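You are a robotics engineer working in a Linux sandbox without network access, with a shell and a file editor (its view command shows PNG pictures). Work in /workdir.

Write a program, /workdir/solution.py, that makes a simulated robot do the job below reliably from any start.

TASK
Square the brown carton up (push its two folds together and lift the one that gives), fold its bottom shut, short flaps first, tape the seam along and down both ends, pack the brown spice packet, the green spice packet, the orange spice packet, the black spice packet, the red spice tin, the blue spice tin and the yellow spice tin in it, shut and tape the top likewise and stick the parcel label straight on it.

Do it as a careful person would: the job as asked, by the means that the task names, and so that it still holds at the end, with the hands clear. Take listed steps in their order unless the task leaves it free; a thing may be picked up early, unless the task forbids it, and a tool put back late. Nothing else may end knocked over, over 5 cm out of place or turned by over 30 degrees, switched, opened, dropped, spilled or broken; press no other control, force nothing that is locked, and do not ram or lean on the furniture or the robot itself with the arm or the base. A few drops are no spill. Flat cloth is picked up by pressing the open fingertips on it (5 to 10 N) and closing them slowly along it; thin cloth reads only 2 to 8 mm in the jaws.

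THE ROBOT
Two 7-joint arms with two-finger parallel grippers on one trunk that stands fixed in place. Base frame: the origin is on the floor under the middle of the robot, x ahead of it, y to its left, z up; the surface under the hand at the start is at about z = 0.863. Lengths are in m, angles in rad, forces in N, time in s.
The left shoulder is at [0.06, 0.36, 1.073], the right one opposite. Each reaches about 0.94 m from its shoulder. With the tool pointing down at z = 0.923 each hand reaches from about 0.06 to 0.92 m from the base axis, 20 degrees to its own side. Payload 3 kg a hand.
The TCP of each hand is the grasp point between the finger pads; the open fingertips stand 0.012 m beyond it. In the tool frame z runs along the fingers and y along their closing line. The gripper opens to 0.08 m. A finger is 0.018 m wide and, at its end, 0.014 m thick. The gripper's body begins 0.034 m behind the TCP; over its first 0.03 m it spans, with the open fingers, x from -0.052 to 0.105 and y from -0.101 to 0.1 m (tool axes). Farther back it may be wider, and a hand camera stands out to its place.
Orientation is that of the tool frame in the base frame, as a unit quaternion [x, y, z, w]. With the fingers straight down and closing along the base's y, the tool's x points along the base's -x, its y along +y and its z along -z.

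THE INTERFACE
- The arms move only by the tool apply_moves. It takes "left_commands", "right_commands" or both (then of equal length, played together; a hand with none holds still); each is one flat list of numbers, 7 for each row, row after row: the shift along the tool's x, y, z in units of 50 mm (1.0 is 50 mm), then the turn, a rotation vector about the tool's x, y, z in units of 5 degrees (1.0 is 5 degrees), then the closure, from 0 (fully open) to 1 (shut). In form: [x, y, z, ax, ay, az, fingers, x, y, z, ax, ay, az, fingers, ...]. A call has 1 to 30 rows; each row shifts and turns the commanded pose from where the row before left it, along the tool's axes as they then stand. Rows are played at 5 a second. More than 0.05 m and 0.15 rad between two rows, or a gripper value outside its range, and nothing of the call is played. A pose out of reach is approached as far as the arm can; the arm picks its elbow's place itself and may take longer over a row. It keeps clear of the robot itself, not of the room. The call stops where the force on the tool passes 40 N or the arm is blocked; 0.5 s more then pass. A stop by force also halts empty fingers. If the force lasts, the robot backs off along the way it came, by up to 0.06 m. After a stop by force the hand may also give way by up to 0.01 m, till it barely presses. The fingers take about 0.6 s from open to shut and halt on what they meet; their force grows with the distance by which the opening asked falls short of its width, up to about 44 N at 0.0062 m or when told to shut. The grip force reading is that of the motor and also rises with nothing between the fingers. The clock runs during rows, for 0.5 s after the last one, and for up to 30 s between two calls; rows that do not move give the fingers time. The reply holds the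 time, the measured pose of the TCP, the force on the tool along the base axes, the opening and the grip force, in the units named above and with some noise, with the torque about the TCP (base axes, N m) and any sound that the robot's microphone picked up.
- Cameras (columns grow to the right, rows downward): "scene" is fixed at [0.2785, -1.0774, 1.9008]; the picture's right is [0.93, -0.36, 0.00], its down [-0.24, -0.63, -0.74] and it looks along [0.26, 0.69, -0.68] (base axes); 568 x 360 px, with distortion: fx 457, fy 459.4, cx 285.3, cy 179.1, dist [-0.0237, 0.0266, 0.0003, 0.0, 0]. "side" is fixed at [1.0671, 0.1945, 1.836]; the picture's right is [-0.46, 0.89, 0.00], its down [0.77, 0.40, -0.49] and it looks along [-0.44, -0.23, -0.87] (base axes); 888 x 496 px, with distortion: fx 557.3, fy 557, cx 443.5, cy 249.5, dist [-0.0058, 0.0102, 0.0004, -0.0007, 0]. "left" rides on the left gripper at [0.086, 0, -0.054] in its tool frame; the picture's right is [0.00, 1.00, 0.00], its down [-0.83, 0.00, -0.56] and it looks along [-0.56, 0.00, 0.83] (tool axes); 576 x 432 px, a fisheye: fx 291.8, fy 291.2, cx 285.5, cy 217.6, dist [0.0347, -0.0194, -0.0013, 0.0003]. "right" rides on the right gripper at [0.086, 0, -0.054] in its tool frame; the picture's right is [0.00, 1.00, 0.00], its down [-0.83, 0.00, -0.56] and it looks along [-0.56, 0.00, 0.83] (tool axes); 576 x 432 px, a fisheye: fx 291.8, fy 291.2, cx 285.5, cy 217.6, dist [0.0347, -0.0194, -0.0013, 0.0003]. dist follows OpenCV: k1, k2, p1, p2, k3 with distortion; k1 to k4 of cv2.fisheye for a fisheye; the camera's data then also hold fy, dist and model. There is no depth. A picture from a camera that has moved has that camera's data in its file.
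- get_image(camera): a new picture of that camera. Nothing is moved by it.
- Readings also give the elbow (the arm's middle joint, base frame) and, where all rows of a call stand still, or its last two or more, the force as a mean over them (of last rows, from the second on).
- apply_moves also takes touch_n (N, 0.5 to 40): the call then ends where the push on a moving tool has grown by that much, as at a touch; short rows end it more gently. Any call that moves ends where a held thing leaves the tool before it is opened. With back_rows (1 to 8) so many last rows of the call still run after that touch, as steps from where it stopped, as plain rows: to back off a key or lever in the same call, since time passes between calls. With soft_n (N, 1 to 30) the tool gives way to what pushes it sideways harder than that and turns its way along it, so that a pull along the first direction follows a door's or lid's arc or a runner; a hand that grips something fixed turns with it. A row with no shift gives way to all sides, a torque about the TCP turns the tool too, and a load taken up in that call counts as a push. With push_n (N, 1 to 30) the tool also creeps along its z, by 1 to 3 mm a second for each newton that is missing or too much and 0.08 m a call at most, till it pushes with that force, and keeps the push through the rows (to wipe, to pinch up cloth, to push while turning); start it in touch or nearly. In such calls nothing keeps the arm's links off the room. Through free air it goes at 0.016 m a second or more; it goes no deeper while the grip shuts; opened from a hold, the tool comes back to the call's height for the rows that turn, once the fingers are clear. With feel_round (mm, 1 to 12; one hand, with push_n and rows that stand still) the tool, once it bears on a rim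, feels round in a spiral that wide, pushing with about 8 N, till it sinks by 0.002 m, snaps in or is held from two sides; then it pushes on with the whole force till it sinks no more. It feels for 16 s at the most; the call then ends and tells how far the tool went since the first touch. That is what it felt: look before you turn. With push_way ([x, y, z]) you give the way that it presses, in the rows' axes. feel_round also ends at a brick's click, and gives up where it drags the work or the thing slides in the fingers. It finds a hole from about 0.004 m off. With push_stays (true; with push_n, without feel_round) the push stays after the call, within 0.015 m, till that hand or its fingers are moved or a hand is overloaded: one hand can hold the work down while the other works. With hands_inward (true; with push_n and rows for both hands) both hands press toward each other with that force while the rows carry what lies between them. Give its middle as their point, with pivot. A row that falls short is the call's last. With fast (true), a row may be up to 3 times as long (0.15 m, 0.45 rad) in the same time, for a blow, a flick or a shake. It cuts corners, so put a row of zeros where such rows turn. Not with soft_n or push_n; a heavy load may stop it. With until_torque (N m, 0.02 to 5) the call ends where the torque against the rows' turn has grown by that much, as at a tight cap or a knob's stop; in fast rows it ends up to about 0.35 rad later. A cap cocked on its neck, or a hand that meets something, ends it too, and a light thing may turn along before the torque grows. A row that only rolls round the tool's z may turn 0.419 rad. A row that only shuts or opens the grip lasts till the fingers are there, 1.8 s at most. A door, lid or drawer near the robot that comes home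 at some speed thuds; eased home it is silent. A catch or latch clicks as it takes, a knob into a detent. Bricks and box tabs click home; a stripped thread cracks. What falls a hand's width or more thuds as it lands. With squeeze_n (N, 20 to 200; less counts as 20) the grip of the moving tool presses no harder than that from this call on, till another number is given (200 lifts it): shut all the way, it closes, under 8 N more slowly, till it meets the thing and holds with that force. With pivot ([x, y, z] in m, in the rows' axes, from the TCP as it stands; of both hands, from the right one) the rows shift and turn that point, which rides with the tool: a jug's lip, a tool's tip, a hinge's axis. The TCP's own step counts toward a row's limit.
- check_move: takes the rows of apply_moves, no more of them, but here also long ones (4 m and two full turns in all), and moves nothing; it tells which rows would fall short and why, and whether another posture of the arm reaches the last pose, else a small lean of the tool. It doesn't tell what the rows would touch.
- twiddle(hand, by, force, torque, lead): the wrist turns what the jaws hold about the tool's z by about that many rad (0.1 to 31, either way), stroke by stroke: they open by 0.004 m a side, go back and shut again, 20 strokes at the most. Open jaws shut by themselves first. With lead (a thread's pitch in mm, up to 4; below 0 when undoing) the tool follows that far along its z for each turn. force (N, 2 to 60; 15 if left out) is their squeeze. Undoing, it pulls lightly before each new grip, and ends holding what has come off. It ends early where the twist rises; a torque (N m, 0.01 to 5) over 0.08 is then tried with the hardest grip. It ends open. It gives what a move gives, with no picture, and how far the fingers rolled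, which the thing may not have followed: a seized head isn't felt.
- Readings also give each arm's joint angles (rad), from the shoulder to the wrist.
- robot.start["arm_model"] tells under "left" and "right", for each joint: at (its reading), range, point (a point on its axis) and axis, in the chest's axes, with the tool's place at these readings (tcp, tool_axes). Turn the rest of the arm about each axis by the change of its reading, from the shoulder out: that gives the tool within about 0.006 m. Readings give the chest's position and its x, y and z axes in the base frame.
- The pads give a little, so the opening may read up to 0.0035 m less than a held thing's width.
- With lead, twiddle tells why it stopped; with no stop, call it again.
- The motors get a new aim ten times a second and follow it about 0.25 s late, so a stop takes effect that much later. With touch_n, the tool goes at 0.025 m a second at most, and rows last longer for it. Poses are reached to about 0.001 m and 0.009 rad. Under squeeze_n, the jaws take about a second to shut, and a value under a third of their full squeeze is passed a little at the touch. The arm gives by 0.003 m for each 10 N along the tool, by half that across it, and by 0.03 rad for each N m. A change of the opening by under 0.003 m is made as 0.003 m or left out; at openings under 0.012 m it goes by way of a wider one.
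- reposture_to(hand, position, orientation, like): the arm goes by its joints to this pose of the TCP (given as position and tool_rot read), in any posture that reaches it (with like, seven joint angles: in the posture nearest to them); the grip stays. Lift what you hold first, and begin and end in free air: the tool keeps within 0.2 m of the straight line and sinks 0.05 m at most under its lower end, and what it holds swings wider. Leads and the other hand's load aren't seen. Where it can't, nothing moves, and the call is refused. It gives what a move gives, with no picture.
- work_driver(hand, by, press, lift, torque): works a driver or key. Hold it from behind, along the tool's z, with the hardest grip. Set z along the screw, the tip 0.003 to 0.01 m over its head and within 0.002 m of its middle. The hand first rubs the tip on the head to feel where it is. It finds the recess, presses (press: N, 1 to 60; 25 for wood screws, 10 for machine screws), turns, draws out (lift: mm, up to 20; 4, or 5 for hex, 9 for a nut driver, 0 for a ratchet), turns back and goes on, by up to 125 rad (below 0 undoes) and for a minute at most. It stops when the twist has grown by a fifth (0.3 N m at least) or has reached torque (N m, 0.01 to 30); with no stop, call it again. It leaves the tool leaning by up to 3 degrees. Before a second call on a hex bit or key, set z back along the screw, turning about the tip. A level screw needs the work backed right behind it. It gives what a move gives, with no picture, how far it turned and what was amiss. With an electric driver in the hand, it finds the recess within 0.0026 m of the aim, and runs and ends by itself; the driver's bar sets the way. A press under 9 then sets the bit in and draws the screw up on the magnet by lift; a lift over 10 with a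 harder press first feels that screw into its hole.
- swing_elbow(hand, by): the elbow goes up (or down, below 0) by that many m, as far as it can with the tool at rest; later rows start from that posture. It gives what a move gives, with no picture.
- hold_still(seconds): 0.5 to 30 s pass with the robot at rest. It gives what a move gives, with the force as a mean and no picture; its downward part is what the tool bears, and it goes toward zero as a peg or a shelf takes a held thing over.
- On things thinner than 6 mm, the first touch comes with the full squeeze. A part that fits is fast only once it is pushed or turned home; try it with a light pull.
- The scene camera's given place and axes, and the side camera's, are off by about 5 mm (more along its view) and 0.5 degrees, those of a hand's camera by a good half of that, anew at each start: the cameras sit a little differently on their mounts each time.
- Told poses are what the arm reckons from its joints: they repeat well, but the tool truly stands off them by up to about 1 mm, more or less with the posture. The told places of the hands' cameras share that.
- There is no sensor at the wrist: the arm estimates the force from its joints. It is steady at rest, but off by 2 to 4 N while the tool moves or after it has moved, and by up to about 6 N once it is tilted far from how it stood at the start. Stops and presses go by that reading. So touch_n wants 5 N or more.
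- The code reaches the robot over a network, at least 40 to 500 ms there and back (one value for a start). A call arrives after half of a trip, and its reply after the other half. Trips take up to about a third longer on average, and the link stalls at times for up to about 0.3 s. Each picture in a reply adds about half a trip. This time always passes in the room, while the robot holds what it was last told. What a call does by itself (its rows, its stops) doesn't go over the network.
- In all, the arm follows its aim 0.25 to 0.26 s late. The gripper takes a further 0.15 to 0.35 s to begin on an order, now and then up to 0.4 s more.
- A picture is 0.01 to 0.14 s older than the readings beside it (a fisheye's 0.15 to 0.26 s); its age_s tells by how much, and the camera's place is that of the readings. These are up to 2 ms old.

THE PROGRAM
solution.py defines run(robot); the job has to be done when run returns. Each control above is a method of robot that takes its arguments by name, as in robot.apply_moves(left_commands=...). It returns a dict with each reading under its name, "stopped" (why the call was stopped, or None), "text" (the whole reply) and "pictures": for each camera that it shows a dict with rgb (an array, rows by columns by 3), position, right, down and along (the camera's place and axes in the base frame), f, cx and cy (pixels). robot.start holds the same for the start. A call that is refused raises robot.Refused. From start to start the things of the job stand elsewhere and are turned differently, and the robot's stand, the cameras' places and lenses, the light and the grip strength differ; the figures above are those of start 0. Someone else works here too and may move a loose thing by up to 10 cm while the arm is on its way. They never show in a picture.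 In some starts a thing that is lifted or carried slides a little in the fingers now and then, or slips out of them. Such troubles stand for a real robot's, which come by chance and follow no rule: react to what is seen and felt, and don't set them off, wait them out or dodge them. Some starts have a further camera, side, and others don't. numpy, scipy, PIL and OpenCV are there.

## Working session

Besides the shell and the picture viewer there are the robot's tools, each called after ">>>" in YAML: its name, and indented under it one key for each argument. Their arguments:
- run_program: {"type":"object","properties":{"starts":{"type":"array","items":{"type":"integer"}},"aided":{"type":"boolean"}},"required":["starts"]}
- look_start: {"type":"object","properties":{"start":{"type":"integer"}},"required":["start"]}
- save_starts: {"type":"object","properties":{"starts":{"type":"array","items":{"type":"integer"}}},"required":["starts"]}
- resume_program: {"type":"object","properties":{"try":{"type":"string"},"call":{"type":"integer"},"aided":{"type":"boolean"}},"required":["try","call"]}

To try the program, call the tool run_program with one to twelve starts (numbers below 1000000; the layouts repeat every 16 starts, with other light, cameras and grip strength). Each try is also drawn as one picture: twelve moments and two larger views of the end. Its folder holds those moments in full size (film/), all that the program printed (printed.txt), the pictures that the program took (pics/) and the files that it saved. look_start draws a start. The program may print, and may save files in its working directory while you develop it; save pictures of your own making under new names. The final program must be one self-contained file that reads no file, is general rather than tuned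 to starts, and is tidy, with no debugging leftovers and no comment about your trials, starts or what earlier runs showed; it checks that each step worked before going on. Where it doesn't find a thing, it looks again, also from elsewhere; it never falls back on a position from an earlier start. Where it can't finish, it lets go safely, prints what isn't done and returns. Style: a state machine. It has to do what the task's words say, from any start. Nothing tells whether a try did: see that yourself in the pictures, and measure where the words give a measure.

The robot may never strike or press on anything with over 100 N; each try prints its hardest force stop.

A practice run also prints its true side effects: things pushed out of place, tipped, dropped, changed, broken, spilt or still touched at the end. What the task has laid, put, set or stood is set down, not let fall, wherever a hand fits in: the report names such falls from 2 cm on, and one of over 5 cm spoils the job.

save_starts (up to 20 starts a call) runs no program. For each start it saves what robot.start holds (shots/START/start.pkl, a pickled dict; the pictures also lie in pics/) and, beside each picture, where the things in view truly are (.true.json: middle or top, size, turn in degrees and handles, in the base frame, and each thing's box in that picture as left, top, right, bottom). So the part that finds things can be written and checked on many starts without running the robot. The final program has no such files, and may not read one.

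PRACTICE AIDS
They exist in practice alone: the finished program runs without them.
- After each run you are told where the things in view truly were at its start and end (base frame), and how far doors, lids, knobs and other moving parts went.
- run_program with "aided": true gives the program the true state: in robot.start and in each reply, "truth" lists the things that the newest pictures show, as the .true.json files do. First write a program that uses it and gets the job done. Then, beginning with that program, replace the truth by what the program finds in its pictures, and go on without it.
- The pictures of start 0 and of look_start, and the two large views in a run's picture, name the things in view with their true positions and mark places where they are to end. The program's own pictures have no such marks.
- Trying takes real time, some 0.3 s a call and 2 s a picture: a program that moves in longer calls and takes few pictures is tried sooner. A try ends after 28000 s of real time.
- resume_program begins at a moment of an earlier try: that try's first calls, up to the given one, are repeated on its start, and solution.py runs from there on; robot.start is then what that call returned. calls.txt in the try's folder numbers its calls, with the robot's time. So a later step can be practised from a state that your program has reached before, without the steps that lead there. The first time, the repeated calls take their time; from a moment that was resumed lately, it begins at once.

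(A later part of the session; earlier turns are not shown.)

>>> run_program:
  starts: [16,17,19,25,27,29,30,37]
  aided: true

```text
start 16: the program ran to its end; ended at 465 s after 231 calls; force stops 0; side effects: none; picture: runs/090_start16/film.png
truly, at the start (base frame, m): brown carton middle [0.641, -0.033, 0.865], turned -95.0 degrees; spice packet middle [0.612, 0.194, 0.882], turned -136.0 degrees; brown carton inside top [0.596, -0.029, 0.951], turned -95.0 degrees; spice packet middle [0.784, 0.318, 0.882], turned 28.0 degrees; spice packet middle [0.709, 0.173, 0.882], turned -159.0 degrees; spice packet middle [0.617, 0.358, 0.882], turned 15.0 degrees; spice tin middle [0.496, 0.38, 0.882], turned 55.0 degrees; spice tin middle [0.414, 0.138, 0.882], turned 64.0 degrees; spice tin middle [0.442, 0.253, 0.882], turned -59.0 degrees; parcel label middle [0.662, -0.548, 0.938], turned -79.0 degrees; brown carton back wall middle [0.626, -0.202, 0.875], turned to 178.0 degrees (shut 90.0, open 0.0); brown carton back bottom flap middle [0.532, -0.194, 0.875], turned to 0.0 degrees (shut 90.0, open 0.0); brown carton back top flap middle [0.719, -0.21, 0.875], turned to 0.0 degrees (shut 90.0, open 0.0); brown carton right wall middle [0.623, -0.237, 0.868], turned to 2.0 degrees (shut 90.0, open 0.0); brown carton left wall middle [0.644, 0.002, 0.872], turned to 2.0 degrees (shut 90.0, open 0.0); brown carton front bottom flap middle [0.547, -0.025, 0.865], turned to 0.0 degrees (shut 90.0, open 0.0)
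truly, at the end (base frame, m): brown carton middle [0.522, -0.07, 0.999], turned -4.0 degrees; spice packet middle [0.59, 0.229, 0.882], turned -180.0 degrees; brown carton inside top [0.528, 0.017, 1.044], turned -4.0 degrees; spice packet middle [0.784, 0.318, 0.882], turned 28.0 degrees; spice packet middle [0.709, 0.173, 0.882], turned -159.0 degrees; spice packet middle [0.617, 0.358, 0.882], turned 15.0 degrees; spice tin middle [0.496, 0.38, 0.882], turned 55.0 degrees; spice tin middle [0.37, 0.167, 0.882], turned 56.0 degrees; spice tin middle [0.442, 0.253, 0.882], turned -59.0 degrees; parcel label middle [0.662, -0.548, 0.938], turned -79.0 degrees; red tape gun middle [0.888, -0.105, 0.892], turned 122.0 degrees; brown carton back bottom flap middle [0.535, 0.069, 1.076], turned to 52.9 degrees (shut 90.0, open 0.0); brown carton right wall middle [0.651, 0.008, 0.999], turned to 89.0 degrees (shut 90.0, open 0.0); brown carton right bottom flap middle [0.608, 0.011, 1.048], turned to 88.2 degrees (shut 90.0, open 0.0); brown carton front bottom flap middle [0.524, -0.035, 1.076], turned to 53.0 degrees (shut 90.0, open 0.0); brown carton right top flap middle [0.651, 0.007, 0.91], turned to 0.0 degrees (shut 90.0, open 0.0)
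truly, parts that move: brown carton back wall turns from 90 (shut) to 0 (open) degrees: 178 at the start, 90.2 to 178 on the way, 91 at the end; brown carton back bottom flap turns from 90 (shut) to 0 (open) degrees: 0 at the start, -0.1 to 90.3 on the way, 52.9 at the end; brown carton back top flap turns from 90 (shut) to 0 (open) degrees: 0 at the start, 0 to 0.1 on the way, 0.1 at the end; brown carton right wall turns from 90 (shut) to 0 (open) degrees: 2 at the start, 2 to 132.5 on the way, 89 at the end; brown carton left wall turns from 90 (shut) to 0 (open) degrees: 2 at the start, 2 to 132.5 on the way, 89 at the end; brown carton front bottom flap turns from 90 (shut) to 0 (open) degrees: 0 at the start, 0 to 90.3 on the way, 53 at the end; brown carton right bottom flap turns from 90 (shut) to 0 (open) degrees: -0 at the start, -1.9 to 116.2 on the way, 88.2 at the end; brown carton right top flap turns from 90 (shut) to 0 (open) degrees: -0 at the start, -0 to -0 on the way, 0 at the end
tape: the held thing has slipped out
tape: a pose was out of reach
tape: a pose was out of reach
tape: a pose was out of reach
tape: a pose was out of reach
tape: a pose was out of reach
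tape: a pose was out of reach
tape: a pose was out of reach
Not done: the step 'tape' (bottom, 0 items packed) and all that follows it.

start 17: the program ran to its end; ended at 1216 s after 486 calls; force stops 0; side effects: none; picture: runs/090_start17/film.png
truly, at the start (base frame, m): brown carton middle [0.629, -0.116, 0.865], turned -58.0 degrees; spice packet middle [0.874, 0.287, 0.882], turned -166.0 degrees; brown carton inside top [0.591, -0.14, 0.951], turned -58.0 degrees; spice packet middle [0.425, 0.051, 0.882], turned 24.0 degrees; spice packet middle [0.657, 0.184, 0.882], turned -171.0 degrees; spice packet middle [0.781, 0.154, 0.882], turned -98.0 degrees; spice tin middle [0.608, 0.086, 0.882], turned -100.0 degrees; spice tin middle [0.618, 0.306, 0.882], turned 50.0 degrees; spice tin middle [0.467, 0.267, 0.882], turned -22.0 degrees; parcel label middle [0.767, -0.65, 0.938], turned -81.0 degrees; brown carton left bottom flap middle [0.534, -0.134, 0.872], turned to 0.0 degrees (shut 90.0, open 0.0); brown carton front bottom flap middle [0.549, -0.166, 0.865], turned to 0.0 degrees (shut 90.0, open 0.0); brown carton back bottom flap middle [0.639, -0.31, 0.875], turned to 0.0 degrees (shut 90.0, open 0.0); brown carton left wall middle [0.61, -0.087, 0.872], turned to 2.0 degrees (shut 90.0, open 0.0); brown carton right bottom flap middle [0.661, -0.338, 0.868], turned to -0.0 degrees (shut 90.0, open 0.0); brown carton back wall middle [0.719, -0.261, 0.875], turned to 178.0 degrees (shut 90.0, open 0.0)
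truly, at the end (base frame, m): brown carton middle [0.532, -0.068, 0.915], turned 176.0 degrees; spice packet middle [0.63, 0.056, 0.889], turned 103.0 degrees; brown carton inside top [0.539, 0.018, 0.871], turned 176.0 degrees; spice packet middle [0.449, 0.071, 0.889], turned -103.0 degrees; spice packet middle [0.494, 0.062, 0.889], turned 78.0 degrees; spice packet middle [0.557, 0.055, 0.887], turned 86.0 degrees; spice tin middle [0.626, -0.019, 0.89], turned -128.0 degrees; spice tin middle [0.447, -0.003, 0.89], turned 6.0 degrees; spice tin middle [0.539, -0.01, 0.886], turned -60.0 degrees; parcel label middle [0.534, -0.023, 0.968], turned -94.0 degrees; red tape gun middle [0.559, -0.5, 0.892], turned 2.0 degrees; brown carton back top flap middle [0.541, 0.062, 0.966], turned to 90.2 degrees (shut 90.0, open 0.0); brown carton right top flap middle [0.46, 0.024, 0.962], turned to 90.0 degrees (shut 90.0, open 0.0); brown carton back wall middle [0.544, 0.105, 0.915], turned to 90.4 degrees (shut 90.0, open 0.0); brown carton left top flap middle [0.617, 0.012, 0.962], turned to 90.0 degrees (shut 90.0, open 0.0); brown carton front top flap middle [0.536, -0.025, 0.966], turned to 90.2 degrees (shut 90.0, open 0.0)
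truly, parts that move: brown carton left bottom flap turns from 90 (shut) to 0 (open) degrees: 0 at the start, -0.6 to 120 on the way, 89.7 at the end; brown carton front bottom flap turns from 90 (shut) to 0 (open) degrees: 0 at the start, 0 to 90.3 on the way, 90 at the end; brown carton back bottom flap turns from 90 (shut) to 0 (open) degrees: 0 at the start, -0.3 to 90.3 on the way, 90 at the end; brown carton left wall turns from 90 (shut) to 0 (open) degrees: 2 at the start, 2 to 131.6 on the way, 89.6 at the end; brown carton right bottom flap turns from 90 (shut) to 0 (open) degrees: -0 at the start, -1.6 to 119.8 on the way, 89.7 at the end; brown carton back wall turns from 90 (shut) to 0 (open) degrees: 178 at the start, 48.4 to 178 on the way, 90.4 at the end; brown carton right top flap turns from 90 (shut) to 0 (open) degrees: -0 at the start, -0.3 to 122.6 on the way, 90 at the end; brown carton back top flap turns from 90 (shut) to 0 (open) degrees: 0 at the start, 0 to 90.3 on the way, 90.2 at the end
pack: not where it was: brown

start 19: the program ran to its end; ended at 1276 s after 593 calls; force stops 0; side effects: none; picture: runs/090_start19/film.png
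truly, at the start (base frame, m): brown carton middle [0.559, -0.065, 0.865], turned -160.0 degrees; spice packet middle [0.725, 0.085, 0.882], turned -144.0 degrees; brown carton inside top [0.544, -0.023, 0.951], turned -160.0 degrees; spice packet middle [0.529, 0.157, 0.882], turned -87.0 degrees; spice packet middle [0.482, 0.28, 0.882], turned 118.0 degrees; spice packet middle [0.761, 0.348, 0.882], turned 143.0 degrees; spice tin middle [0.496, 0.448, 0.882], turned -153.0 degrees; spice tin middle [0.625, 0.27, 0.882], turned -81.0 degrees; spice tin middle [0.645, 0.346, 0.882], turned 117.0 degrees; parcel label middle [0.698, -0.514, 0.938], turned -82.0 degrees; brown carton left top flap middle [0.623, -0.137, 0.872], turned to 0.0 degrees (shut 90.0, open 0.0); brown carton front top flap middle [0.592, -0.153, 0.865], turned to 0.0 degrees (shut 90.0, open 0.0); brown carton left wall middle [0.592, -0.053, 0.872], turned to 2.0 degrees (shut 90.0, open 0.0); brown carton back top flap middle [0.432, -0.211, 0.875], turned to 0.0 degrees (shut 90.0, open 0.0); red tape gun middle [0.606, -0.338, 0.892], turned 11.0 degrees; brown carton back wall middle [0.4, -0.123, 0.875], turned to 178.0 degrees (shut 90.0, open 0.0)
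truly, at the end (base frame, m): brown carton middle [0.527, -0.053, 0.915], turned 170.0 degrees; brown carton inside top [0.541, 0.033, 0.871], turned 170.0 degrees; spice packet middle [0.454, 0.084, 0.889], turned 72.0 degrees; spice packet middle [0.498, 0.075, 0.889], turned -108.0 degrees; spice packet middle [0.56, 0.067, 0.887], turned -98.0 degrees; spice tin middle [0.628, -0.012, 0.89], turned 155.0 degrees; spice tin middle [0.538, 0.001, 0.886], turned 68.0 degrees; parcel label middle [0.698, -0.514, 0.938], turned -82.0 degrees; brown carton right top flap middle [0.462, 0.047, 0.962], turned to 89.9 degrees (shut 90.0, open 0.0); brown carton right wall middle [0.42, 0.054, 0.915], turned to 89.1 degrees (shut 90.0, open 0.0); brown carton front top flap middle [0.534, -0.01, 0.966], turned to 90.2 degrees (shut 90.0, open 0.0); brown carton back top flap middle [0.546, 0.077, 0.966], turned to 90.2 degrees (shut 90.0, open 0.0); red tape gun middle [0.402, -0.099, 0.892], turned -67.0 degrees; brown carton back wall middle [0.553, 0.119, 0.915], turned to 90.9 degrees (shut 90.0, open 0.0); brown carton left top flap middle [0.617, 0.02, 0.962], turned to 89.9 degrees (shut 90.0, open 0.0); brown carton front bottom flap middle [0.534, -0.01, 0.865], turned to 90.0 degrees (shut 90.0, open 0.0)
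truly, parts that move: brown carton left top flap turns from 90 (shut) to 0 (open) degrees: 0 at the start, -1.5 to 119.2 on the way, 89.9 at the end; brown carton front top flap turns from 90 (shut) to 0 (open) degrees: 0 at the start, 0 to 90.3 on the way, 90.2 at the end; brown carton left wall turns from 90 (shut) to 0 (open) degrees: 2 at the start, 2 to 132 on the way, 89.1 at the end; brown carton back top flap turns from 90 (shut) to 0 (open) degrees: 0 at the start, 0 to 90.3 on the way, 90.2 at the end; brown carton back wall turns from 90 (shut) to 0 (open) degrees: 178 at the start, 90.1 to 178 on the way, 90.9 at the end; brown carton right top flap turns from 90 (shut) to 0 (open) degrees: -0 at the start, -0.2 to 117 on the way, 89.9 at the end; brown carton right wall turns from 90 (shut) to 0 (open) degrees: 2 at the start, 2 to 132 on the way, 89.1 at the end; brown carton left bottom flap turns from 90 (shut) to 0 (open) degrees: 0 at the start, -1 to 122.6 on the way, 89.7 at the end
clear: not where it was: brown
tape: the held thing has slipped out
tape: the held thing has slipped out
tape: the hand met something on its way to the tape gun
tape: the hand met something on its way to the tape gun
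tape: the hand met something on its way to the tape gun
tape: the hand met something on its way to the tape gun
tape: the hand met something on its way to the tape gun
tape: the hand met something on its way to the tape gun
tape: the hand met something on its way to the tape gun
Not done: the step 'tape' (top, 7 items packed) and all that follows it.

start 25: the program ran to its end; ended at 1147 s after 509 calls; force stops 0; side effects: none; picture: runs/090_start25/film.png
truly, at the start (base frame, m): brown carton middle [0.523, 0.017, 0.865], turned -170.0 degrees; spice packet middle [0.733, 0.089, 0.882], turned 162.0 degrees; brown carton inside top [0.516, 0.061, 0.951], turned -170.0 degrees; spice packet middle [0.501, 0.277, 0.882], turned 72.0 degrees; spice packet middle [0.704, 0.201, 0.882], turned 146.0 degrees; spice packet middle [0.704, 0.363, 0.882], turned 146.0 degrees; spice tin middle [0.374, 0.256, 0.882], turned 169.0 degrees; spice tin middle [0.605, 0.312, 0.882], turned -57.0 degrees; spice tin middle [0.426, 0.386, 0.882], turned -28.0 degrees; parcel label middle [0.679, -0.554, 0.938], turned -94.0 degrees; brown carton left top flap middle [0.573, -0.066, 0.872], turned to 0.0 degrees (shut 90.0, open 0.0); red tape gun middle [0.531, -0.283, 0.892], turned 17.0 degrees; brown carton front top flap middle [0.539, -0.076, 0.865], turned to 0.0 degrees (shut 90.0, open 0.0); brown carton left wall middle [0.558, 0.023, 0.872], turned to 2.0 degrees (shut 90.0, open 0.0); carton leaflet middle [0.946, 0.042, 0.996], turned -91.0 degrees; brown carton left bottom flap middle [0.543, 0.112, 0.872], turned to 0.0 degrees (shut 90.0, open 0.0)
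truly, at the end (base frame, m): brown carton middle [0.531, -0.068, 0.915], turned 176.0 degrees; spice packet middle [0.63, 0.057, 0.889], turned -80.0 degrees; brown carton inside top [0.538, 0.018, 0.871], turned 176.0 degrees; spice packet middle [0.446, 0.067, 0.889], turned -100.0 degrees; spice packet middle [0.492, 0.061, 0.889], turned 80.0 degrees; spice tin middle [0.626, -0.019, 0.89], turned 141.0 degrees; spice tin middle [0.447, -0.003, 0.89], turned -123.0 degrees; spice tin middle [0.536, -0.012, 0.886], turned -82.0 degrees; parcel label middle [0.533, -0.022, 0.968], turned -94.0 degrees; label feeder middle [0.705, -0.556, 0.9], turned -94.0 degrees; brown carton back top flap middle [0.54, 0.062, 0.966], turned to 90.2 degrees (shut 90.0, open 0.0); red tape gun middle [0.536, -0.282, 0.892], turned 17.0 degrees; brown carton right top flap middle [0.459, 0.024, 0.962], turned to 90.0 degrees (shut 90.0, open 0.0); brown carton back wall middle [0.543, 0.105, 0.915], turned to 90.4 degrees (shut 90.0, open 0.0); brown carton left top flap middle [0.616, 0.013, 0.962], turned to 90.0 degrees (shut 90.0, open 0.0); brown carton front top flap middle [0.534, -0.025, 0.966], turned to 90.2 degrees (shut 90.0, open 0.0)
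truly, parts that move: brown carton left top flap turns from 90 (shut) to 0 (open) degrees: 0 at the start, -1.5 to 120.7 on the way, 90 at the end; brown carton front top flap turns from 90 (shut) to 0 (open) degrees: 0 at the start, -0.1 to 90.3 on the way, 90.2 at the end; brown carton left wall turns from 90 (shut) to 0 (open) degrees: 2 at the start, 2 to 131.4 on the way, 89.6 at the end; brown carton left bottom flap turns from 90 (shut) to 0 (open) degrees: 0 at the start, -0.8 to 119.3 on the way, 89.7 at the end; brown carton front bottom flap turns from 90 (shut) to 0 (open) degrees: 0 at the start, 0 to 90.3 on the way, 90 at the end; brown carton back top flap turns from 90 (shut) to 0 (open) degrees: 0 at the start, 0 to 90.3 on the way, 90.2 at the end; brown carton back bottom flap turns from 90 (shut) to 0 (open) degrees: 0 at the start, -0.5 to 90.3 on the way, 90 at the end; brown carton back wall turns from 90 (shut) to 0 (open) degrees: 178 at the start, 90.1 to 178 on the way, 90.4 at the end
pack: stopped in row 3 (left hand): the arm was blocked (forearm on something outside); the commanded pose is now the measured one

start 27: the program ran to its end; ended at 1129 s after 498 calls; force stops 0; side effects: none; picture: runs/090_start27/film.png
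truly, at the start (base frame, m): spice packet middle [0.882, 0.293, 0.882], turned -171.0 degrees; brown carton inside top [0.554, 0.046, 0.951], turned -109.0 degrees; spice packet middle [0.487, 0.441, 0.882], turned -3.0 degrees; spice packet middle [0.762, 0.311, 0.882], turned -59.0 degrees; spice packet middle [0.601, 0.336, 0.882], turned 151.0 degrees; spice tin middle [0.557, 0.252, 0.882], turned -176.0 degrees; spice tin middle [0.495, 0.345, 0.882], turned 33.0 degrees; spice tin middle [0.672, 0.216, 0.882], turned -134.0 degrees; parcel label middle [0.68, -0.49, 0.938], turned -106.0 degrees; brown carton back wall middle [0.541, -0.129, 0.875], turned to 178.0 degrees (shut 90.0, open 0.0); brown carton back bottom flap middle [0.452, -0.099, 0.875], turned to 0.0 degrees (shut 90.0, open 0.0); brown carton right wall middle [0.529, -0.163, 0.868], turned to 2.0 degrees (shut 90.0, open 0.0); brown carton right bottom flap middle [0.444, -0.133, 0.868], turned to -0.0 degrees (shut 90.0, open 0.0); brown carton back top flap middle [0.63, -0.159, 0.875], turned to 0.0 degrees (shut 90.0, open 0.0); brown carton right top flap middle [0.615, -0.191, 0.868], turned to -0.0 degrees (shut 90.0, open 0.0); brown carton front bottom flap middle [0.507, 0.062, 0.865], turned to 0.0 degrees (shut 90.0, open 0.0)
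truly, at the end (base frame, m): brown carton middle [0.531, -0.067, 0.915], turned 175.0 degrees; spice packet middle [0.63, 0.049, 0.889], turned -84.0 degrees; brown carton inside top [0.538, 0.019, 0.871], turned 175.0 degrees; spice packet middle [0.446, 0.069, 0.889], turned 80.0 degrees; spice packet middle [0.492, 0.064, 0.889], turned 80.0 degrees; spice packet middle [0.555, 0.057, 0.887], turned -94.0 degrees; spice tin middle [0.626, -0.02, 0.89], turned 141.0 degrees; spice tin middle [0.445, -0.003, 0.89], turned -17.0 degrees; spice tin middle [0.536, -0.01, 0.886], turned -162.0 degrees; parcel label middle [0.532, -0.021, 0.968], turned -95.0 degrees; red tape gun middle [0.586, -0.357, 0.892], turned 5.0 degrees; label feeder middle [0.705, -0.497, 0.9], turned -106.0 degrees; brown carton back top flap middle [0.539, 0.063, 0.966], turned to 90.2 degrees (shut 90.0, open 0.0); brown carton right top flap middle [0.458, 0.027, 0.962], turned to 90.0 degrees (shut 90.0, open 0.0); brown carton back wall middle [0.543, 0.106, 0.915], turned to 90.9 degrees (shut 90.0, open 0.0); brown carton left top flap middle [0.615, 0.012, 0.962], turned to 90.0 degrees (shut 90.0, open 0.0)
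truly, parts that move: brown carton back wall turns from 90 (shut) to 0 (open) degrees: 178 at the start, 90.6 to 178 on the way, 90.9 at the end; brown carton back bottom flap turns from 90 (shut) to 0 (open) degrees: 0 at the start, -1.2 to 90.3 on the way, 90 at the end; brown carton right wall turns from 90 (shut) to 0 (open) degrees: 2 at the start, 2 to 131.1 on the way, 89.1 at the end; brown carton right bottom flap turns from 90 (shut) to 0 (open) degrees: -0 at the start, -1.9 to 122.4 on the way, 89.7 at the end; brown carton back top flap turns from 90 (shut) to 0 (open) degrees: 0 at the start, 0 to 90.3 on the way, 90.2 at the end; brown carton right top flap turns from 90 (shut) to 0 (open) degrees: -0 at the start, -0.4 to 119.9 on the way, 90 at the end; brown carton front bottom flap turns from 90 (shut) to 0 (open) degrees: 0 at the start, 0 to 90.3 on the way, 90 at the end; brown carton left bottom flap turns from 90 (shut) to 0 (open) degrees: 0 at the start, -1.1 to 118.7 on the way, 89.7 at the end
pack: the held thing has slipped out
pack: stopped in row 3 (left hand): the arm was blocked (forearm on something outside); the commanded pose is now the measured one

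start 29: the program ran to its end; ended at 1047 s after 480 calls; force stops 0; side effects: none; picture: runs/090_start29/film.png
truly, at the start (base frame, m): brown carton middle [0.66, -0.014, 0.865], turned -94.0 degrees; spice packet middle [0.698, 0.412, 0.882], turned -110.0 degrees; brown carton inside top [0.616, -0.012, 0.951], turned -94.0 degrees; spice packet middle [0.385, 0.196, 0.882], turned -85.0 degrees; spice packet middle [0.552, 0.324, 0.882], turned 158.0 degrees; spice packet middle [0.877, 0.267, 0.882], turned 15.0 degrees; spice tin middle [0.707, 0.309, 0.882], turned -158.0 degrees; spice tin middle [0.514, 0.208, 0.882], turned 66.0 degrees; spice tin middle [0.603, 0.212, 0.882], turned 60.0 degrees; parcel label middle [0.691, -0.551, 0.938], turned -88.0 degrees; brown carton back bottom flap middle [0.556, -0.178, 0.875], turned to 0.0 degrees (shut 90.0, open 0.0); brown carton front bottom flap middle [0.567, -0.009, 0.865], turned to 0.0 degrees (shut 90.0, open 0.0); brown carton left bottom flap middle [0.573, 0.026, 0.872], turned to 0.0 degrees (shut 90.0, open 0.0); brown carton right bottom flap middle [0.558, -0.213, 0.868], turned to -0.0 degrees (shut 90.0, open 0.0); brown carton back wall middle [0.65, -0.184, 0.875], turned to 178.0 degrees (shut 90.0, open 0.0); brown carton left wall middle [0.663, 0.021, 0.872], turned to 2.0 degrees (shut 90.0, open 0.0)
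truly, at the end (base frame, m): brown carton middle [0.532, -0.068, 0.915], turned 176.0 degrees; spice packet middle [0.63, 0.056, 0.889], turned 103.0 degrees; brown carton inside top [0.539, 0.018, 0.871], turned 176.0 degrees; spice packet middle [0.45, 0.071, 0.889], turned 75.0 degrees; spice packet middle [0.493, 0.061, 0.889], turned -105.0 degrees; spice packet middle [0.557, 0.054, 0.887], turned 85.0 degrees; spice tin middle [0.626, -0.017, 0.89], turned 164.0 degrees; spice tin middle [0.446, -0.004, 0.89], turned 30.0 degrees; spice tin middle [0.536, -0.011, 0.886], turned 34.0 degrees; parcel label middle [0.533, -0.022, 0.968], turned -94.0 degrees; red tape gun middle [0.609, -0.374, 0.892], turned 12.0 degrees; label feeder middle [0.717, -0.55, 0.9], turned -88.0 degrees; brown carton back top flap middle [0.542, 0.062, 0.966], turned to 90.2 degrees (shut 90.0, open 0.0); brown carton right top flap middle [0.46, 0.025, 0.962], turned to 90.0 degrees (shut 90.0, open 0.0); brown carton back wall middle [0.545, 0.105, 0.915], turned to 90.3 degrees (shut 90.0, open 0.0); brown carton left top flap middle [0.617, 0.012, 0.962], turned to 90.0 degrees (shut 90.0, open 0.0)
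truly, parts that move: brown carton back bottom flap turns from 90 (shut) to 0 (open) degrees: 0 at the start, -0.1 to 90.3 on the way, 90 at the end; brown carton front bottom flap turns from 90 (shut) to 0 (open) degrees: 0 at the start, 0 to 90.3 on the way, 90 at the end; brown carton left bottom flap turns from 90 (shut) to 0 (open) degrees: 0 at the start, -0.7 to 118.8 on the way, 89.7 at the end; brown carton right bottom flap turns from 90 (shut) to 0 (open) degrees: -0 at the start, -1.5 to 119.4 on the way, 89.7 at the end; brown carton back wall turns from 90 (shut) to 0 (open) degrees: 178 at the start, 90.1 to 178 on the way, 90.3 at the end; brown carton left wall turns from 90 (shut) to 0 (open) degrees: 2 at the start, 2 to 131.4 on the way, 89.7 at the end; brown carton left top flap turns from 90 (shut) to 0 (open) degrees: 0 at the start, -1.5 to 117.5 on the way, 90 at the end; brown carton back top flap turns from 90 (shut) to 0 (open) degrees: 0 at the start, 0 to 90.3 on the way, 90.2 at the end
pack: the held thing has slipped out

start 30: the program ran to its end; ended at 1116 s after 465 calls; force stops 0; side effects: none; picture: runs/090_start30/film.png
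truly, at the start (base frame, m): brown carton middle [0.636, -0.056, 0.865], turned -80.0 degrees; spice packet middle [0.773, 0.138, 0.882], turned 167.0 degrees; brown carton inside top [0.593, -0.064, 0.951], turned -80.0 degrees; spice packet middle [0.828, 0.215, 0.882], turned 14.0 degrees; spice packet middle [0.415, 0.107, 0.882], turned 137.0 degrees; spice packet middle [0.704, 0.316, 0.882], turned -113.0 degrees; spice tin middle [0.676, 0.222, 0.882], turned -61.0 degrees; spice tin middle [0.581, 0.179, 0.882], turned -94.0 degrees; spice tin middle [0.561, 0.303, 0.882], turned -105.0 degrees; parcel label middle [0.676, -0.613, 0.938], turned -89.0 degrees; brown carton back bottom flap middle [0.574, -0.24, 0.875], turned to 0.0 degrees (shut 90.0, open 0.0); brown carton front bottom flap middle [0.544, -0.072, 0.865], turned to 0.0 degrees (shut 90.0, open 0.0); brown carton left bottom flap middle [0.542, -0.037, 0.872], turned to 0.0 degrees (shut 90.0, open 0.0); brown carton back wall middle [0.666, -0.223, 0.875], turned to 178.0 degrees (shut 90.0, open 0.0); brown carton left wall middle [0.63, -0.022, 0.872], turned to 2.0 degrees (shut 90.0, open 0.0); brown carton left top flap middle [0.719, -0.006, 0.872], turned to 0.0 degrees (shut 90.0, open 0.0)
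truly, at the end (base frame, m): brown carton middle [0.534, -0.068, 0.915], turned 176.0 degrees; spice packet middle [0.632, 0.059, 0.889], turned -81.0 degrees; spice packet middle [0.449, 0.071, 0.889], turned 78.0 degrees; spice packet middle [0.494, 0.064, 0.889], turned 79.0 degrees; spice packet middle [0.557, 0.058, 0.887], turned 87.0 degrees; spice tin middle [0.54, -0.009, 0.886], turned -150.0 degrees; parcel label middle [0.535, -0.019, 0.968], turned -94.0 degrees; red tape gun middle [0.777, -0.459, 0.892], turned -3.0 degrees; brown carton back top flap middle [0.541, 0.062, 0.966], turned to 90.2 degrees (shut 90.0, open 0.0); label feeder middle [0.702, -0.613, 0.9], turned -89.0 degrees; brown carton right top flap middle [0.461, 0.024, 0.962], turned to 90.0 degrees (shut 90.0, open 0.0); brown carton back wall middle [0.544, 0.106, 0.915], turned to 90.6 degrees (shut 90.0, open 0.0); brown carton left top flap middle [0.618, 0.013, 0.962], turned to 90.0 degrees (shut 90.0, open 0.0); brown carton front top flap middle [0.537, -0.025, 0.966], turned to 90.2 degrees (shut 90.0, open 0.0); brown carton right wall middle [0.418, 0.027, 0.915], turned to 89.4 degrees (shut 90.0, open 0.0)
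truly, parts that move: brown carton back bottom flap turns from 90 (shut) to 0 (open) degrees: 0 at the start, 0 to 90.3 on the way, 90 at the end; brown carton front bottom flap turns from 90 (shut) to 0 (open) degrees: 0 at the start, -0.1 to 90.3 on the way, 90 at the end; brown carton left bottom flap turns from 90 (shut) to 0 (open) degrees: 0 at the start, -0.7 to 117.5 on the way, 89.7 at the end; brown carton back wall turns from 90 (shut) to 0 (open) degrees: 178 at the start, 48.7 to 178 on the way, 90.6 at the end; brown carton left wall turns from 90 (shut) to 0 (open) degrees: 2 at the start, 2 to 131.3 on the way, 89.4 at the end; brown carton left top flap turns from 90 (shut) to 0 (open) degrees: 0 at the start, -1.5 to 118.5 on the way, 90 at the end; brown carton back top flap turns from 90 (shut) to 0 (open) degrees: 0 at the start, 0 to 90.3 on the way, 90.2 at the end; brown carton right wall turns from 90 (shut) to 0 (open) degrees: 2 at the start, 2 to 90 on the way, 89.4 at the end

start 37: the program ran to its end; ended at 1003 s after 433 calls; force stops 0; side effects: none; picture: runs/090_start37/film.png
truly, at the start (base frame, m): brown carton middle [0.532, -0.01, 0.865], turned 174.0 degrees; spice packet middle [0.539, 0.234, 0.882], turned -160.0 degrees; brown carton inside top [0.536, 0.034, 0.951], turned 174.0 degrees; spice packet middle [0.582, 0.367, 0.882], turned -21.0 degrees; spice packet middle [0.8, 0.203, 0.882], turned -88.0 degrees; spice packet middle [0.773, 0.385, 0.882], turned 91.0 degrees; spice tin middle [0.456, 0.321, 0.882], turned -41.0 degrees; spice tin middle [0.442, 0.208, 0.882], turned -125.0 degrees; spice tin middle [0.651, 0.256, 0.882], turned 77.0 degrees; parcel label middle [0.687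, -0.543, 0.938], turned -96.0 degrees; brown carton left top flap middle [0.558, -0.103, 0.872], turned to 0.0 degrees (shut 90.0, open 0.0); brown carton front top flap middle [0.522, -0.104, 0.865], turned to 0.0 degrees (shut 90.0, open 0.0); brown carton left wall middle [0.567, -0.014, 0.872], turned to 2.0 degrees (shut 90.0, open 0.0); carton leaflet middle [0.9, -0.082, 0.996], turned -98.0 degrees; brown carton left bottom flap middle [0.576, 0.076, 0.872], turned to 0.0 degrees (shut 90.0, open 0.0); brown carton front bottom flap middle [0.541, 0.083, 0.865], turned to 0.0 degrees (shut 90.0, open 0.0)
truly, at the end (base frame, m): brown carton middle [0.531, -0.067, 0.915], turned 176.0 degrees; spice packet middle [0.625, 0.057, 0.889], turned -73.0 degrees; brown carton inside top [0.537, 0.019, 0.871], turned 176.0 degrees; spice packet middle [0.445, 0.068, 0.889], turned 79.0 degrees; spice packet middle [0.492, 0.062, 0.889], turned 77.0 degrees; spice packet middle [0.555, 0.055, 0.887], turned -94.0 degrees; spice tin middle [0.626, -0.017, 0.89], turned -84.0 degrees; spice tin middle [0.445, -0.003, 0.89], turned -150.0 degrees; spice tin middle [0.536, -0.009, 0.886], turned 33.0 degrees; parcel label middle [0.531, -0.022, 0.969], turned -94.0 degrees; red tape gun middle [0.576, -0.417, 0.892], turned 1.0 degrees; label feeder middle [0.713, -0.546, 0.9], turned -96.0 degrees; brown carton back top flap middle [0.538, 0.063, 0.966], turned to 90.2 degrees (shut 90.0, open 0.0); brown carton right top flap middle [0.458, 0.026, 0.962], turned to 90.0 degrees (shut 90.0, open 0.0); brown carton back wall middle [0.542, 0.106, 0.915], turned to 90.9 degrees (shut 90.0, open 0.0); brown carton left top flap middle [0.614, 0.013, 0.962], turned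 to 90.0 degrees (shut 90.0, open 0.0)
truly, parts that move: brown carton left top flap turns from 90 (shut) to 0 (open) degrees: 0 at the start, -1.5 to 117.2 on the way, 90 at the end; brown carton front top flap turns from 90 (shut) to 0 (open) degrees: 0 at the start, 0 to 90.3 on the way, 90.2 at the end; brown carton left wall turns from 90 (shut) to 0 (open) degrees: 2 at the start, 2 to 132 on the way, 89.1 at the end; brown carton left bottom flap turns from 90 (shut) to 0 (open) degrees: 0 at the start, -0.3 to 118 on the way, 89.7 at the end; brown carton front bottom flap turns from 90 (shut) to 0 (open) degrees: 0 at the start, 0 to 90.3 on the way, 90 at the end; brown carton back bottom flap turns from 90 (shut) to 0 (open) degrees: 0 at the start, -0.1 to 90.3 on the way, 90 at the end; brown carton right bottom flap turns from 90 (shut) to 0 (open) degrees: -0 at the start, -1.3 to 116.7 on the way, 89.7 at the end; brown carton back wall turns from 90 (shut) to 0 (open) degrees: 178 at the start, 90.7 to 178 on the way, 90.9 at the end
```

```bash
cd /workdir; cat dev/lc.sh; for s in 16 19 25 27; do echo "# $s"; grep -nE '^(!!|==|\.\. found)|STOP' runs/090_start$s/log.txt | grep -v "as much as\|push on the tool" | cut -c1-200 | tail -n +8 | head -40; done
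```

```text
#!/bin/bash
# compact log: lc.sh RUN FROM TO
d=$(ls -d /workdir/runs/$1* | head -1)
awk -v a=${2:-0} -v b=${3:-99999} '/^#/{n=substr($1,2)+0} n>=a&&n<=b&&!/ img /' $d/log.txt | sed 's/ [a-z]*=[-0-9.]*//g; s/ t90//; s/hand out of reach, approached as far as the arm can//; s/(the readings are from after the stop); the commanded pose is now the measured one//; s/\([0-9]\.[0-9]\{3\}\)[0-9]\([,)]\)/\1\2/g; s/  */ /g' | { [ -n "$C" ] && cat || sed 's/C([^)]*) y[-0-9]*//'; } | cut -c1-${W:-230}
# 16
53:== square (bottom, try 0) @39
73:== stand (bottom, try 0) @56
91:== place (bottom, try 0) @71
102:== fold (bottom, try 0) @80
123:== tape (bottom, try 0) @99
129:.. found gun(0.642,-0.421,4.772) 
140:.. found gun(0.610,-0.370,4.537) 
155:#127  t287 R(0.5888,-0.0806,1.2468) F(2.3,2.5,3.1) o0.0000 C(0.534,-0.071,0.999) y-3 t90 bbf=90.3 bw=91.1 fbf=90.3 lbf=90.0 lw=88.9 rbf=90.0 STOP:stopped in row 25 (right hand): the held thing lef
156:!! tape: the held thing has slipped out
162:== tape (bottom, try 1) @132
172:.. found gun(0.953,-0.176,121.953) 
175:!! tape: a pose was out of reach
181:== tape (bottom, try 2) @147
190:.. found gun(0.953,-0.176,121.842) 
193:!! tape: a pose was out of reach
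199:== tape (bottom, try 3) @161
209:.. found gun(0.953,-0.176,121.952) 
212:!! tape: a pose was out of reach
218:== tape (bottom, try 4) @176
227:.. found gun(0.953,-0.175,121.876) 
229:!! tape: a pose was out of reach
235:== tape (bottom, try 5) @189
244:.. found gun(0.953,-0.175,121.848) 
246:!! tape: a pose was out of reach
252:== tape (bottom, try 6) @202
261:.. found gun(0.953,-0.176,121.910) 
264:!! tape: a pose was out of reach
270:== tape (bottom, try 7) @216
280:.. found gun(0.953,-0.175,122.095) 
283:!! tape: a pose was out of reach
289:== end @231
# 19
52:== clear (bottom, try 0) @40
65:== clear (bottom, try 0) @50
66:== slide (bottom, try 0) @50
82:== clear (bottom, try 0) @63
83:== slide (bottom, try 0) @63
97:== clear (bottom, try 0) @74
98:== square (bottom, try 0) @74
118:== stand (bottom, try 0) @91
136:== place (bottom, try 0) @106
148:== fold (bottom, try 0) @116
168:== tape (bottom, try 0) @134
173:.. found gun(0.517,-0.373,11.265) 
187:#150  t357 R(0.5868,-0.3593,0.9882) F(1.8,-1.7,1.4) o0.0000 C(0.538,-0.071,0.999) y-4 t90 bbf=90.3 bw=91.1 fbf=90.3 lbf=90.0 lw=88.9 STOP:stopped in row 6 (right hand): the held thing left the too
188:!! tape: the held thing has slipped out
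194:== tape (bottom, try 1) @155
203:.. found gun(0.551,-0.424,26.404) 
214:.. found gun(0.516,-0.373,11.281) 
263:== flip (bottom, try 0) @215
279:== place (top, try 0) @229
290:== pack (top, try 0) @238
295:.. found brown(0.691,0.451,-0.531) blue(0.711,0.270,28.413) missing green
298:.. found green(0.392,0.190,45.340) 
332:== pack (top, try 0) @273
366:== pack (top, try 0) @302
393:== pack (top, try 0) @324
413:== pack (top, try 0) @340
446:== pack (top, try 0) @368
478:== pack (top, try 0) @395
498:== pack (top, try 0) @411
499:== place (top, try 0) @411
514:== fold (top, try 0) @423
534:== tape (top, try 0) @441
539:.. found gun(0.519,-0.371,11.024) 
571:#475  t1051 R(0.4651,-0.2757,1.0827) F(2.8,-0.3,1.3) o0.0000 C(0.526,-0.054,0.915) y171 t90 btf=90.3 bw=90.9 ftf=90.3 ltf=90.0 rtf=90.0 STOP:stopped in row 7 (right hand): the held thing left the 
572:!! tape: the held thing has slipped out
578:== tape (top, try 1) @480
588:.. found gun(0.352,-0.018,292.257) 
593:!! tape: the hand met something on its way to the tape gun
599:== tape (top, try 2) @497
608:.. found gun(0.352,-0.018,292.150) 
# 25
65:== slide (bottom, try 0) @49
82:== clear (bottom, try 0) @63
83:== slide (bottom, try 0) @63
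97:== clear (bottom, try 0) @74
98:== square (bottom, try 0) @74
118:== stand (bottom, try 0) @91
136:== place (bottom, try 0) @106
147:== fold (bottom, try 0) @115
167:== tape (bottom, try 0) @133
172:.. found gun(0.446,-0.327,16.752) 
214:== flip (bottom, try 0) @174
229:== place (top, try 0) @187
241:== pack (top, try 0) @197
246:.. found brown(0.529,0.391,179.907) green(0.310,0.190,135.337) orange(0.348,0.350,90.568) blue(0.630,0.410,-2.128) 
280:== pack (top, try 0) @230
313:== pack (top, try 0) @258
340:== pack (top, try 0) @280
360:== pack (top, try 0) @296
377:#310  t715 L(0.5131,-0.0896,0.9113) F(-0.1,-0.2,-1.8) o0.0479 C(0.461,-0.122,0.915) y141 t90 bbf=90.1 fbf=90.1 ftf=-0.1 lbf=89.8 lw=89.6 rbf=89.8 STOP:stopped in row 3 (left hand): the arm was blo
378:!! pack: stopped in row 3 (left hand): the arm was blocked (forearm on something outside); the commanded pose is now the measured one
388:== pack (top, try 1) @319
404:.. found red(0.375,0.258,22.103) blue(0.630,0.410,-1.432) 
435:== pack (top, try 0) @360
467:== pack (top, try 0) @387
487:== pack (top, try 0) @403
488:== place (top, try 0) @403
503:== fold (top, try 0) @415
523:== tape (top, try 0) @433
528:.. found gun(0.448,-0.328,16.744) 
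570:== label (top, try 0) @474
591:== smooth (top, try 0) @492
606:== tidy (top, try 0) @505
611:.. found gun(0.450,-0.327,16.866) 
612:== end @509
# 27
53:== square (bottom, try 0) @39
73:== stand (bottom, try 0) @56
91:== place (bottom, try 0) @71
102:== fold (bottom, try 0) @80
123:== tape (bottom, try 0) @99
129:.. found gun(0.490,-0.383,4.586) 
170:== flip (bottom, try 0) @140
186:== place (top, try 0) @154
197:== pack (top, try 0) @163
202:.. found brown(0.730,0.430,135.006) yellow(0.429,0.250,22.477) 
211:#174  t436 L(0.7229,0.4372,0.9676) F(-0.5,1.1,0.7) o0.0364 C(0.470,-0.117,0.915) y142 t90 btf=1.1 bw=91.0 ftf=0.5 ltf=0.0 lw=89.0 rtf=-0.1 STOP:stopped in row 5 (left hand): the held thing left th
212:!! pack: the held thing has slipped out
218:== pack (top, try 1) @179
233:.. found brown(0.725,0.432,137.590) yellow(0.429,0.250,3.957) 
265:== pack (top, try 0) @220
298:== pack (top, try 0) @248
325:== pack (top, try 0) @270
345:== pack (top, try 0) @286
362:#300  t684 L(0.5118,-0.0912,0.9124) F(-1.4,0.9,0.1) o0.0478 C(0.458,-0.123,0.915) y138 t90 bbf=90.1 fbf=90.1 ftf=-0.5 lbf=89.8 lw=89.0 rbf=89.8 STOP:stopped in row 3 (left hand): the arm was block
363:!! pack: stopped in row 3 (left hand): the arm was blocked (forearm on something outside); the commanded pose is now the measured one
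373:== pack (top, try 1) @309
389:.. found red(0.554,0.253,16.680) yellow(0.429,0.250,18.464) 
420:== pack (top, try 0) @350
452:== pack (top, try 0) @377
472:== pack (top, try 0) @393
473:== place (top, try 0) @393
488:== fold (top, try 0) @405
508:== tape (top, try 0) @423
513:.. found gun(0.491,-0.383,4.545) 
554:== label (top, try 0) @463
575:== smooth (top, try 0) @481
590:== tidy (top, try 0) @494
595:.. found gun(0.491,-0.382,4.629) 
596:== end @498
```

View /workdir/runs/090_start16/film.png

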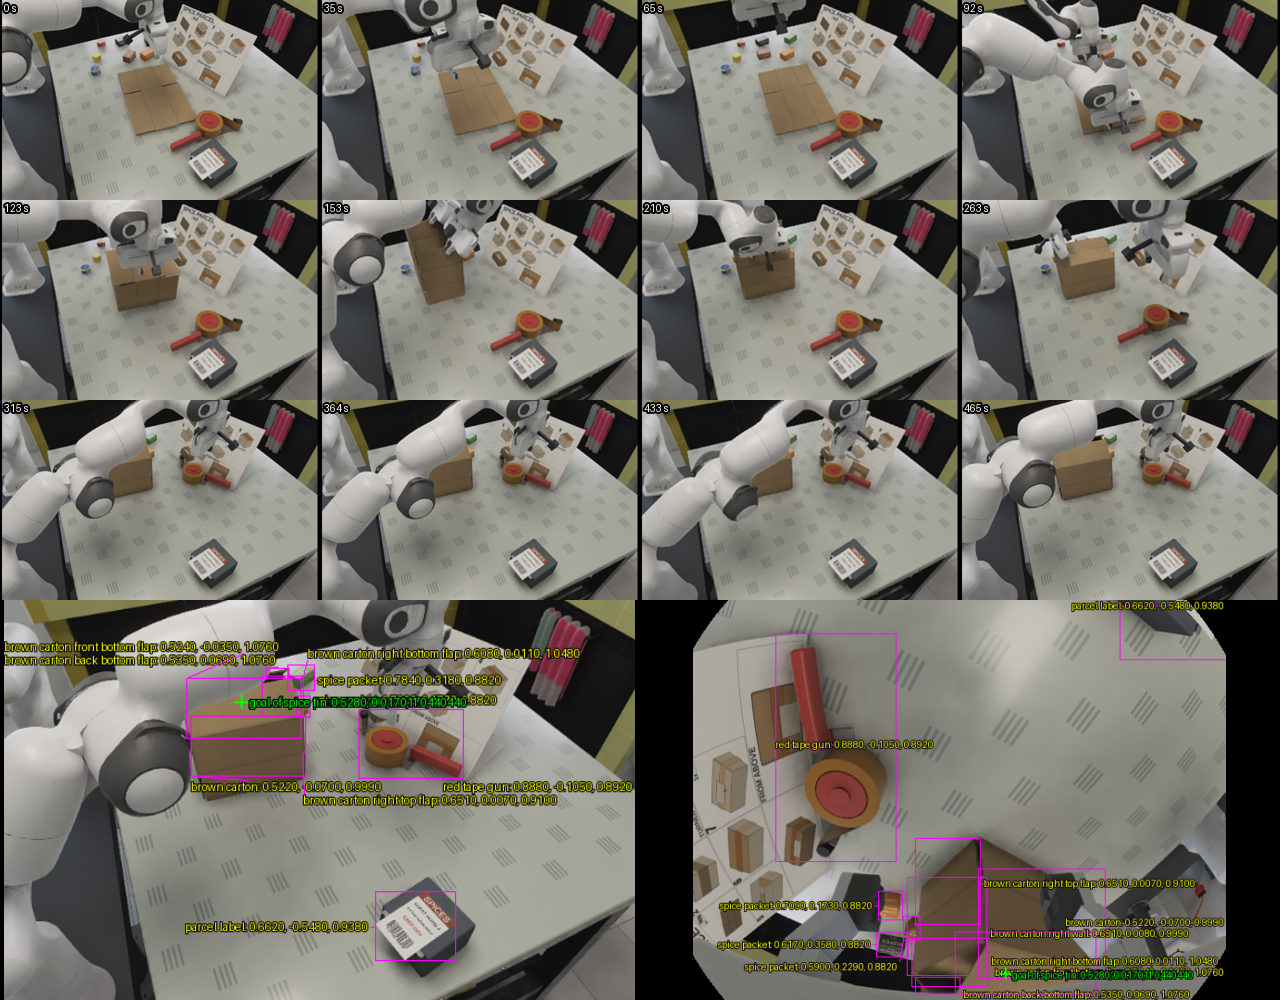

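```bash
cd /workdir; for f in $(ls -d runs/0[6-9]*); do awk -v f=$(basename $f) '/^== /{st=$2" "$3} /right hand\): the held thing left/{ if (st ~ /tape/) {printf "%s %s %s %s %s ", f, st, $1, $2, $3; w=1} } /^\.\. found/{ if (w) {print $0; w=0} } END{ if (w) print "" }' $f/log.txt 2>/dev/null; done | cut -c1-170; echo; C=1 W=170 dev/lc.sh 090_start16 112 131; grep -A3 -B12 "forearm on" runs/090_start25/log.txt | head -16 | cut -c1-140
```

```text
072_start16 tape (top, #330 t750 R(0.6931,-0.3644,1.0457) 
072_start19 tape (top, #512 t1164 R(0.4993,-0.3276,1.2015) 072_start19 tape (top, #533 t1199 R(0.5868,-0.3105,1.0103) 
072_start24 tape (bottom, #106 t269 R(0.6459,-0.4220,1.0744) 
076_start24 tape (bottom, #192 t495 R(0.4841,-0.2860,1.2162) .. found gun upside down(0.408,-0.216,133.044) 
085_start24 tape (bottom, #134 t346 R(0.4919,-0.3104,1.0508) .. found gun(0.461,-0.302,8.793) 
085_start27 tape (bottom, #151 t373 R(0.4738,-0.2882,1.0816) .. found gun upside down(0.434,0.022,-1.956) 
085_start27 tape (bottom, #184 t461 R(0.6260,-0.2994,1.1795) .. found gun(0.567,-0.110,142.959) 
090_start16 tape (bottom, #127 t287 R(0.5888,-0.0806,1.2468) .. found gun(0.953,-0.176,121.953) 
090_start19 tape (bottom, #150 t357 R(0.5868,-0.3593,0.9882) .. found gun(0.551,-0.424,26.404) 
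090_start19 tape (top, #475 t1051 R(0.4651,-0.2757,1.0827) .. found gun(0.352,-0.018,292.257) 

#113 t256 R(0.660,-0.398,1.230) F(-1.6,-0.2,0.1) o0.0798 C(0.534,-0.071,0.999) y-4 
.. found gun(0.610,-0.370,4.537) 
#115 t260 L(0.471,0.024,1.163) F(-0.3,1.9,0.5) o0.0770 C(0.534,-0.071,0.999) y-4 
#116 t263 L(0.471,0.024,1.066) F(-0.4,0.8,11.5) o0.0389 C(0.534,-0.071,0.999) y-3 
#117 t265 L(0.471,0.023,1.065) F(-0.8,1.3,15.0) o0.0389 C(0.534,-0.071,0.999) y-3 
#118 t269 R(0.661,-0.364,1.037) F(1.1,0.6,1.0) o0.0498 C(0.534,-0.071,0.999) y-3 
.. gun moved (-1,0,-0) score 0.84
#120 t271 R(0.660,-0.364,0.947) F(1.2,-0.3,1.4) o0.0498 C(0.534,-0.071,0.999) y-3 
#121 t272 R(0.660,-0.366,0.947) F(1.3,1.4,0.8) o0.0498 C(0.534,-0.072,0.999) y-3 
.. gun moved (-2,0,0) score 0.82
#123 t275 R(0.661,-0.366,0.888) F(1.2,1.6,-0.5) o0.0498 C(0.534,-0.071,0.999) y-3 
#124 t278 R(0.681,-0.364,0.887) F(0.3,0.8,0.6) o0.0277 C(0.534,-0.071,0.999) y-3 
#125 t280 R(0.681,-0.364,0.887) F(-4.2,1.1,5.2) o0.0221 C(0.534,-0.071,0.999) y-3 
#126 t282 R(0.680,-0.364,0.988) F(-0.1,-0.3,-5.1) o0.0221 C(0.534,-0.071,0.999) y-3 
#127 t287 R(0.588,-0.080,1.246) F(2.3,2.5,3.1) o0.0000 C(0.534,-0.071,0.999) y-3 STOP:stopped in row 25 (right hand): the held thing left the tool; the commanded pose is 
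!! tape: the held thing has slipped out
#129 t289 L(0.457,0.025,1.098) F(0.7,1.0,1.1) o0.0540 C(0.522,-0.070,0.999) y-4 
#130 t292 R(0.578,-0.118,1.250) F(2.5,2.4,2.8) o0.0151 C(0.522,-0.070,0.999) y-4 
#131 t293 L(0.457,0.025,1.142) F(-0.8,0.1,-0.3) o0.0540 C(0.522,-0.070,0.999) y-4 
#300  t695 L(0.3743,0.2569,0.8940) F(0.0,0.4,-1.0) o0.0661 C(0.462,-0.117,0.915) y144 t90 bbf=90.1 btf=1.3 bw=90.4 rbf=89.8 rtf=0.3 rw=89.6 
#301 img left C(0.462,-0.117,0.915) y144 t90 bbf=90.1 btf=1.3 bw=90.4 rbf=89.8 rtf=0.3 rw=89.6
.. red moved (1,-1,8) score 0.63
#302  t698 L(0.3741,0.2569,0.8939) F(-0.2,0.4,-1.1) o0.0479 C(0.462,-0.117,0.915) y144 t90 bbf=90.1 btf=1.3 bw=90.4 rbf=89.8 rtf=0.3 rw=89.6
#303  t700 L(0.3746,0.2574,0.9742) F(1.8,-0.2,-1.9) o0.0479 C(0.462,-0.117,0.915) y144 t90 btf=1.3 bw=90.4 ftf=0.1 rbf=89.8 rtf=0.3 rw=89.6 
#304 img right C(0.462,-0.117,0.915) y144 t90 btf=1.3 bw=90.4 ftf=0.1 rbf=89.8 rtf=0.3 rw=89.6
.. box shift -1 score 0.62 err (1,-3)
#305  t701 L(0.3733,0.2575,1.1133) F(-0.4,0.0,-2.6) o0.0479 C(0.462,-0.117,0.915) y144 t90 btf=1.3 bw=90.4 ftf=0.1 ltf=-1.5 rtf=0.3 rw=89.6 
#306  t704 L(0.4992,-0.0712,1.1136) F(0.8,0.6,-0.9) o0.0479 C(0.462,-0.117,0.915) y144 t90 btf=1.3 bw=90.4 ftf=0.1 ltf=-1.5 lw=89.6 rtf=0.3 
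#307  t706 L(0.4980,-0.0719,1.1133) F(0.5,0.3,0.2) o0.0479 C(0.462,-0.117,0.915) y144 t90 btf=1.3 bw=90.4 ftf=0.1 ltf=-1.5 lw=89.6 rtf=0.3  
#308  t707 L(0.4985,-0.0718,1.0332) F(2.1,0.2,-2.1) o0.0479 C(0.462,-0.117,0.915) y144 t90 btf=1.3 bw=90.4 fbf=90.1 ftf=0.1 ltf=-1.5 rtf=0.3
#309  t713 L(0.4988,-0.0720,0.9047) F(-0.3,0.3,-1.7) o0.0479 C(0.462,-0.117,0.915) y144 t90 bbf=90.1 bw=90.4 fbf=90.1 ftf=0.1 lbf=89.8 rbf=8
#310  t715 L(0.5131,-0.0896,0.9113) F(-0.1,-0.2,-1.8) o0.0479 C(0.461,-0.122,0.915) y141 t90 bbf=90.1 fbf=90.1 ftf=-0.1 lbf=89.8 lw=89.6 rbf
!! pack: stopped in row 3 (left hand): the arm was blocked (forearm on something outside); the commanded pose is now the measured one
#311 img scene C(0.461,-0.122,0.915) y141 t90 bbf=90.1 fbf=90.1 ftf=0.4 lbf=89.8 lw=89.6 rbf=89.8
#312  t722 L(0.3745,0.2582,1.0201) F(1.6,1.0,-1.6) o0.0479 C(0.461,-0.122,0.915) y141 t90 btf=1.1 ftf=0.5 ltf=-1.4 rbf=89.8 rtf=0.3 rw=89.6 
```

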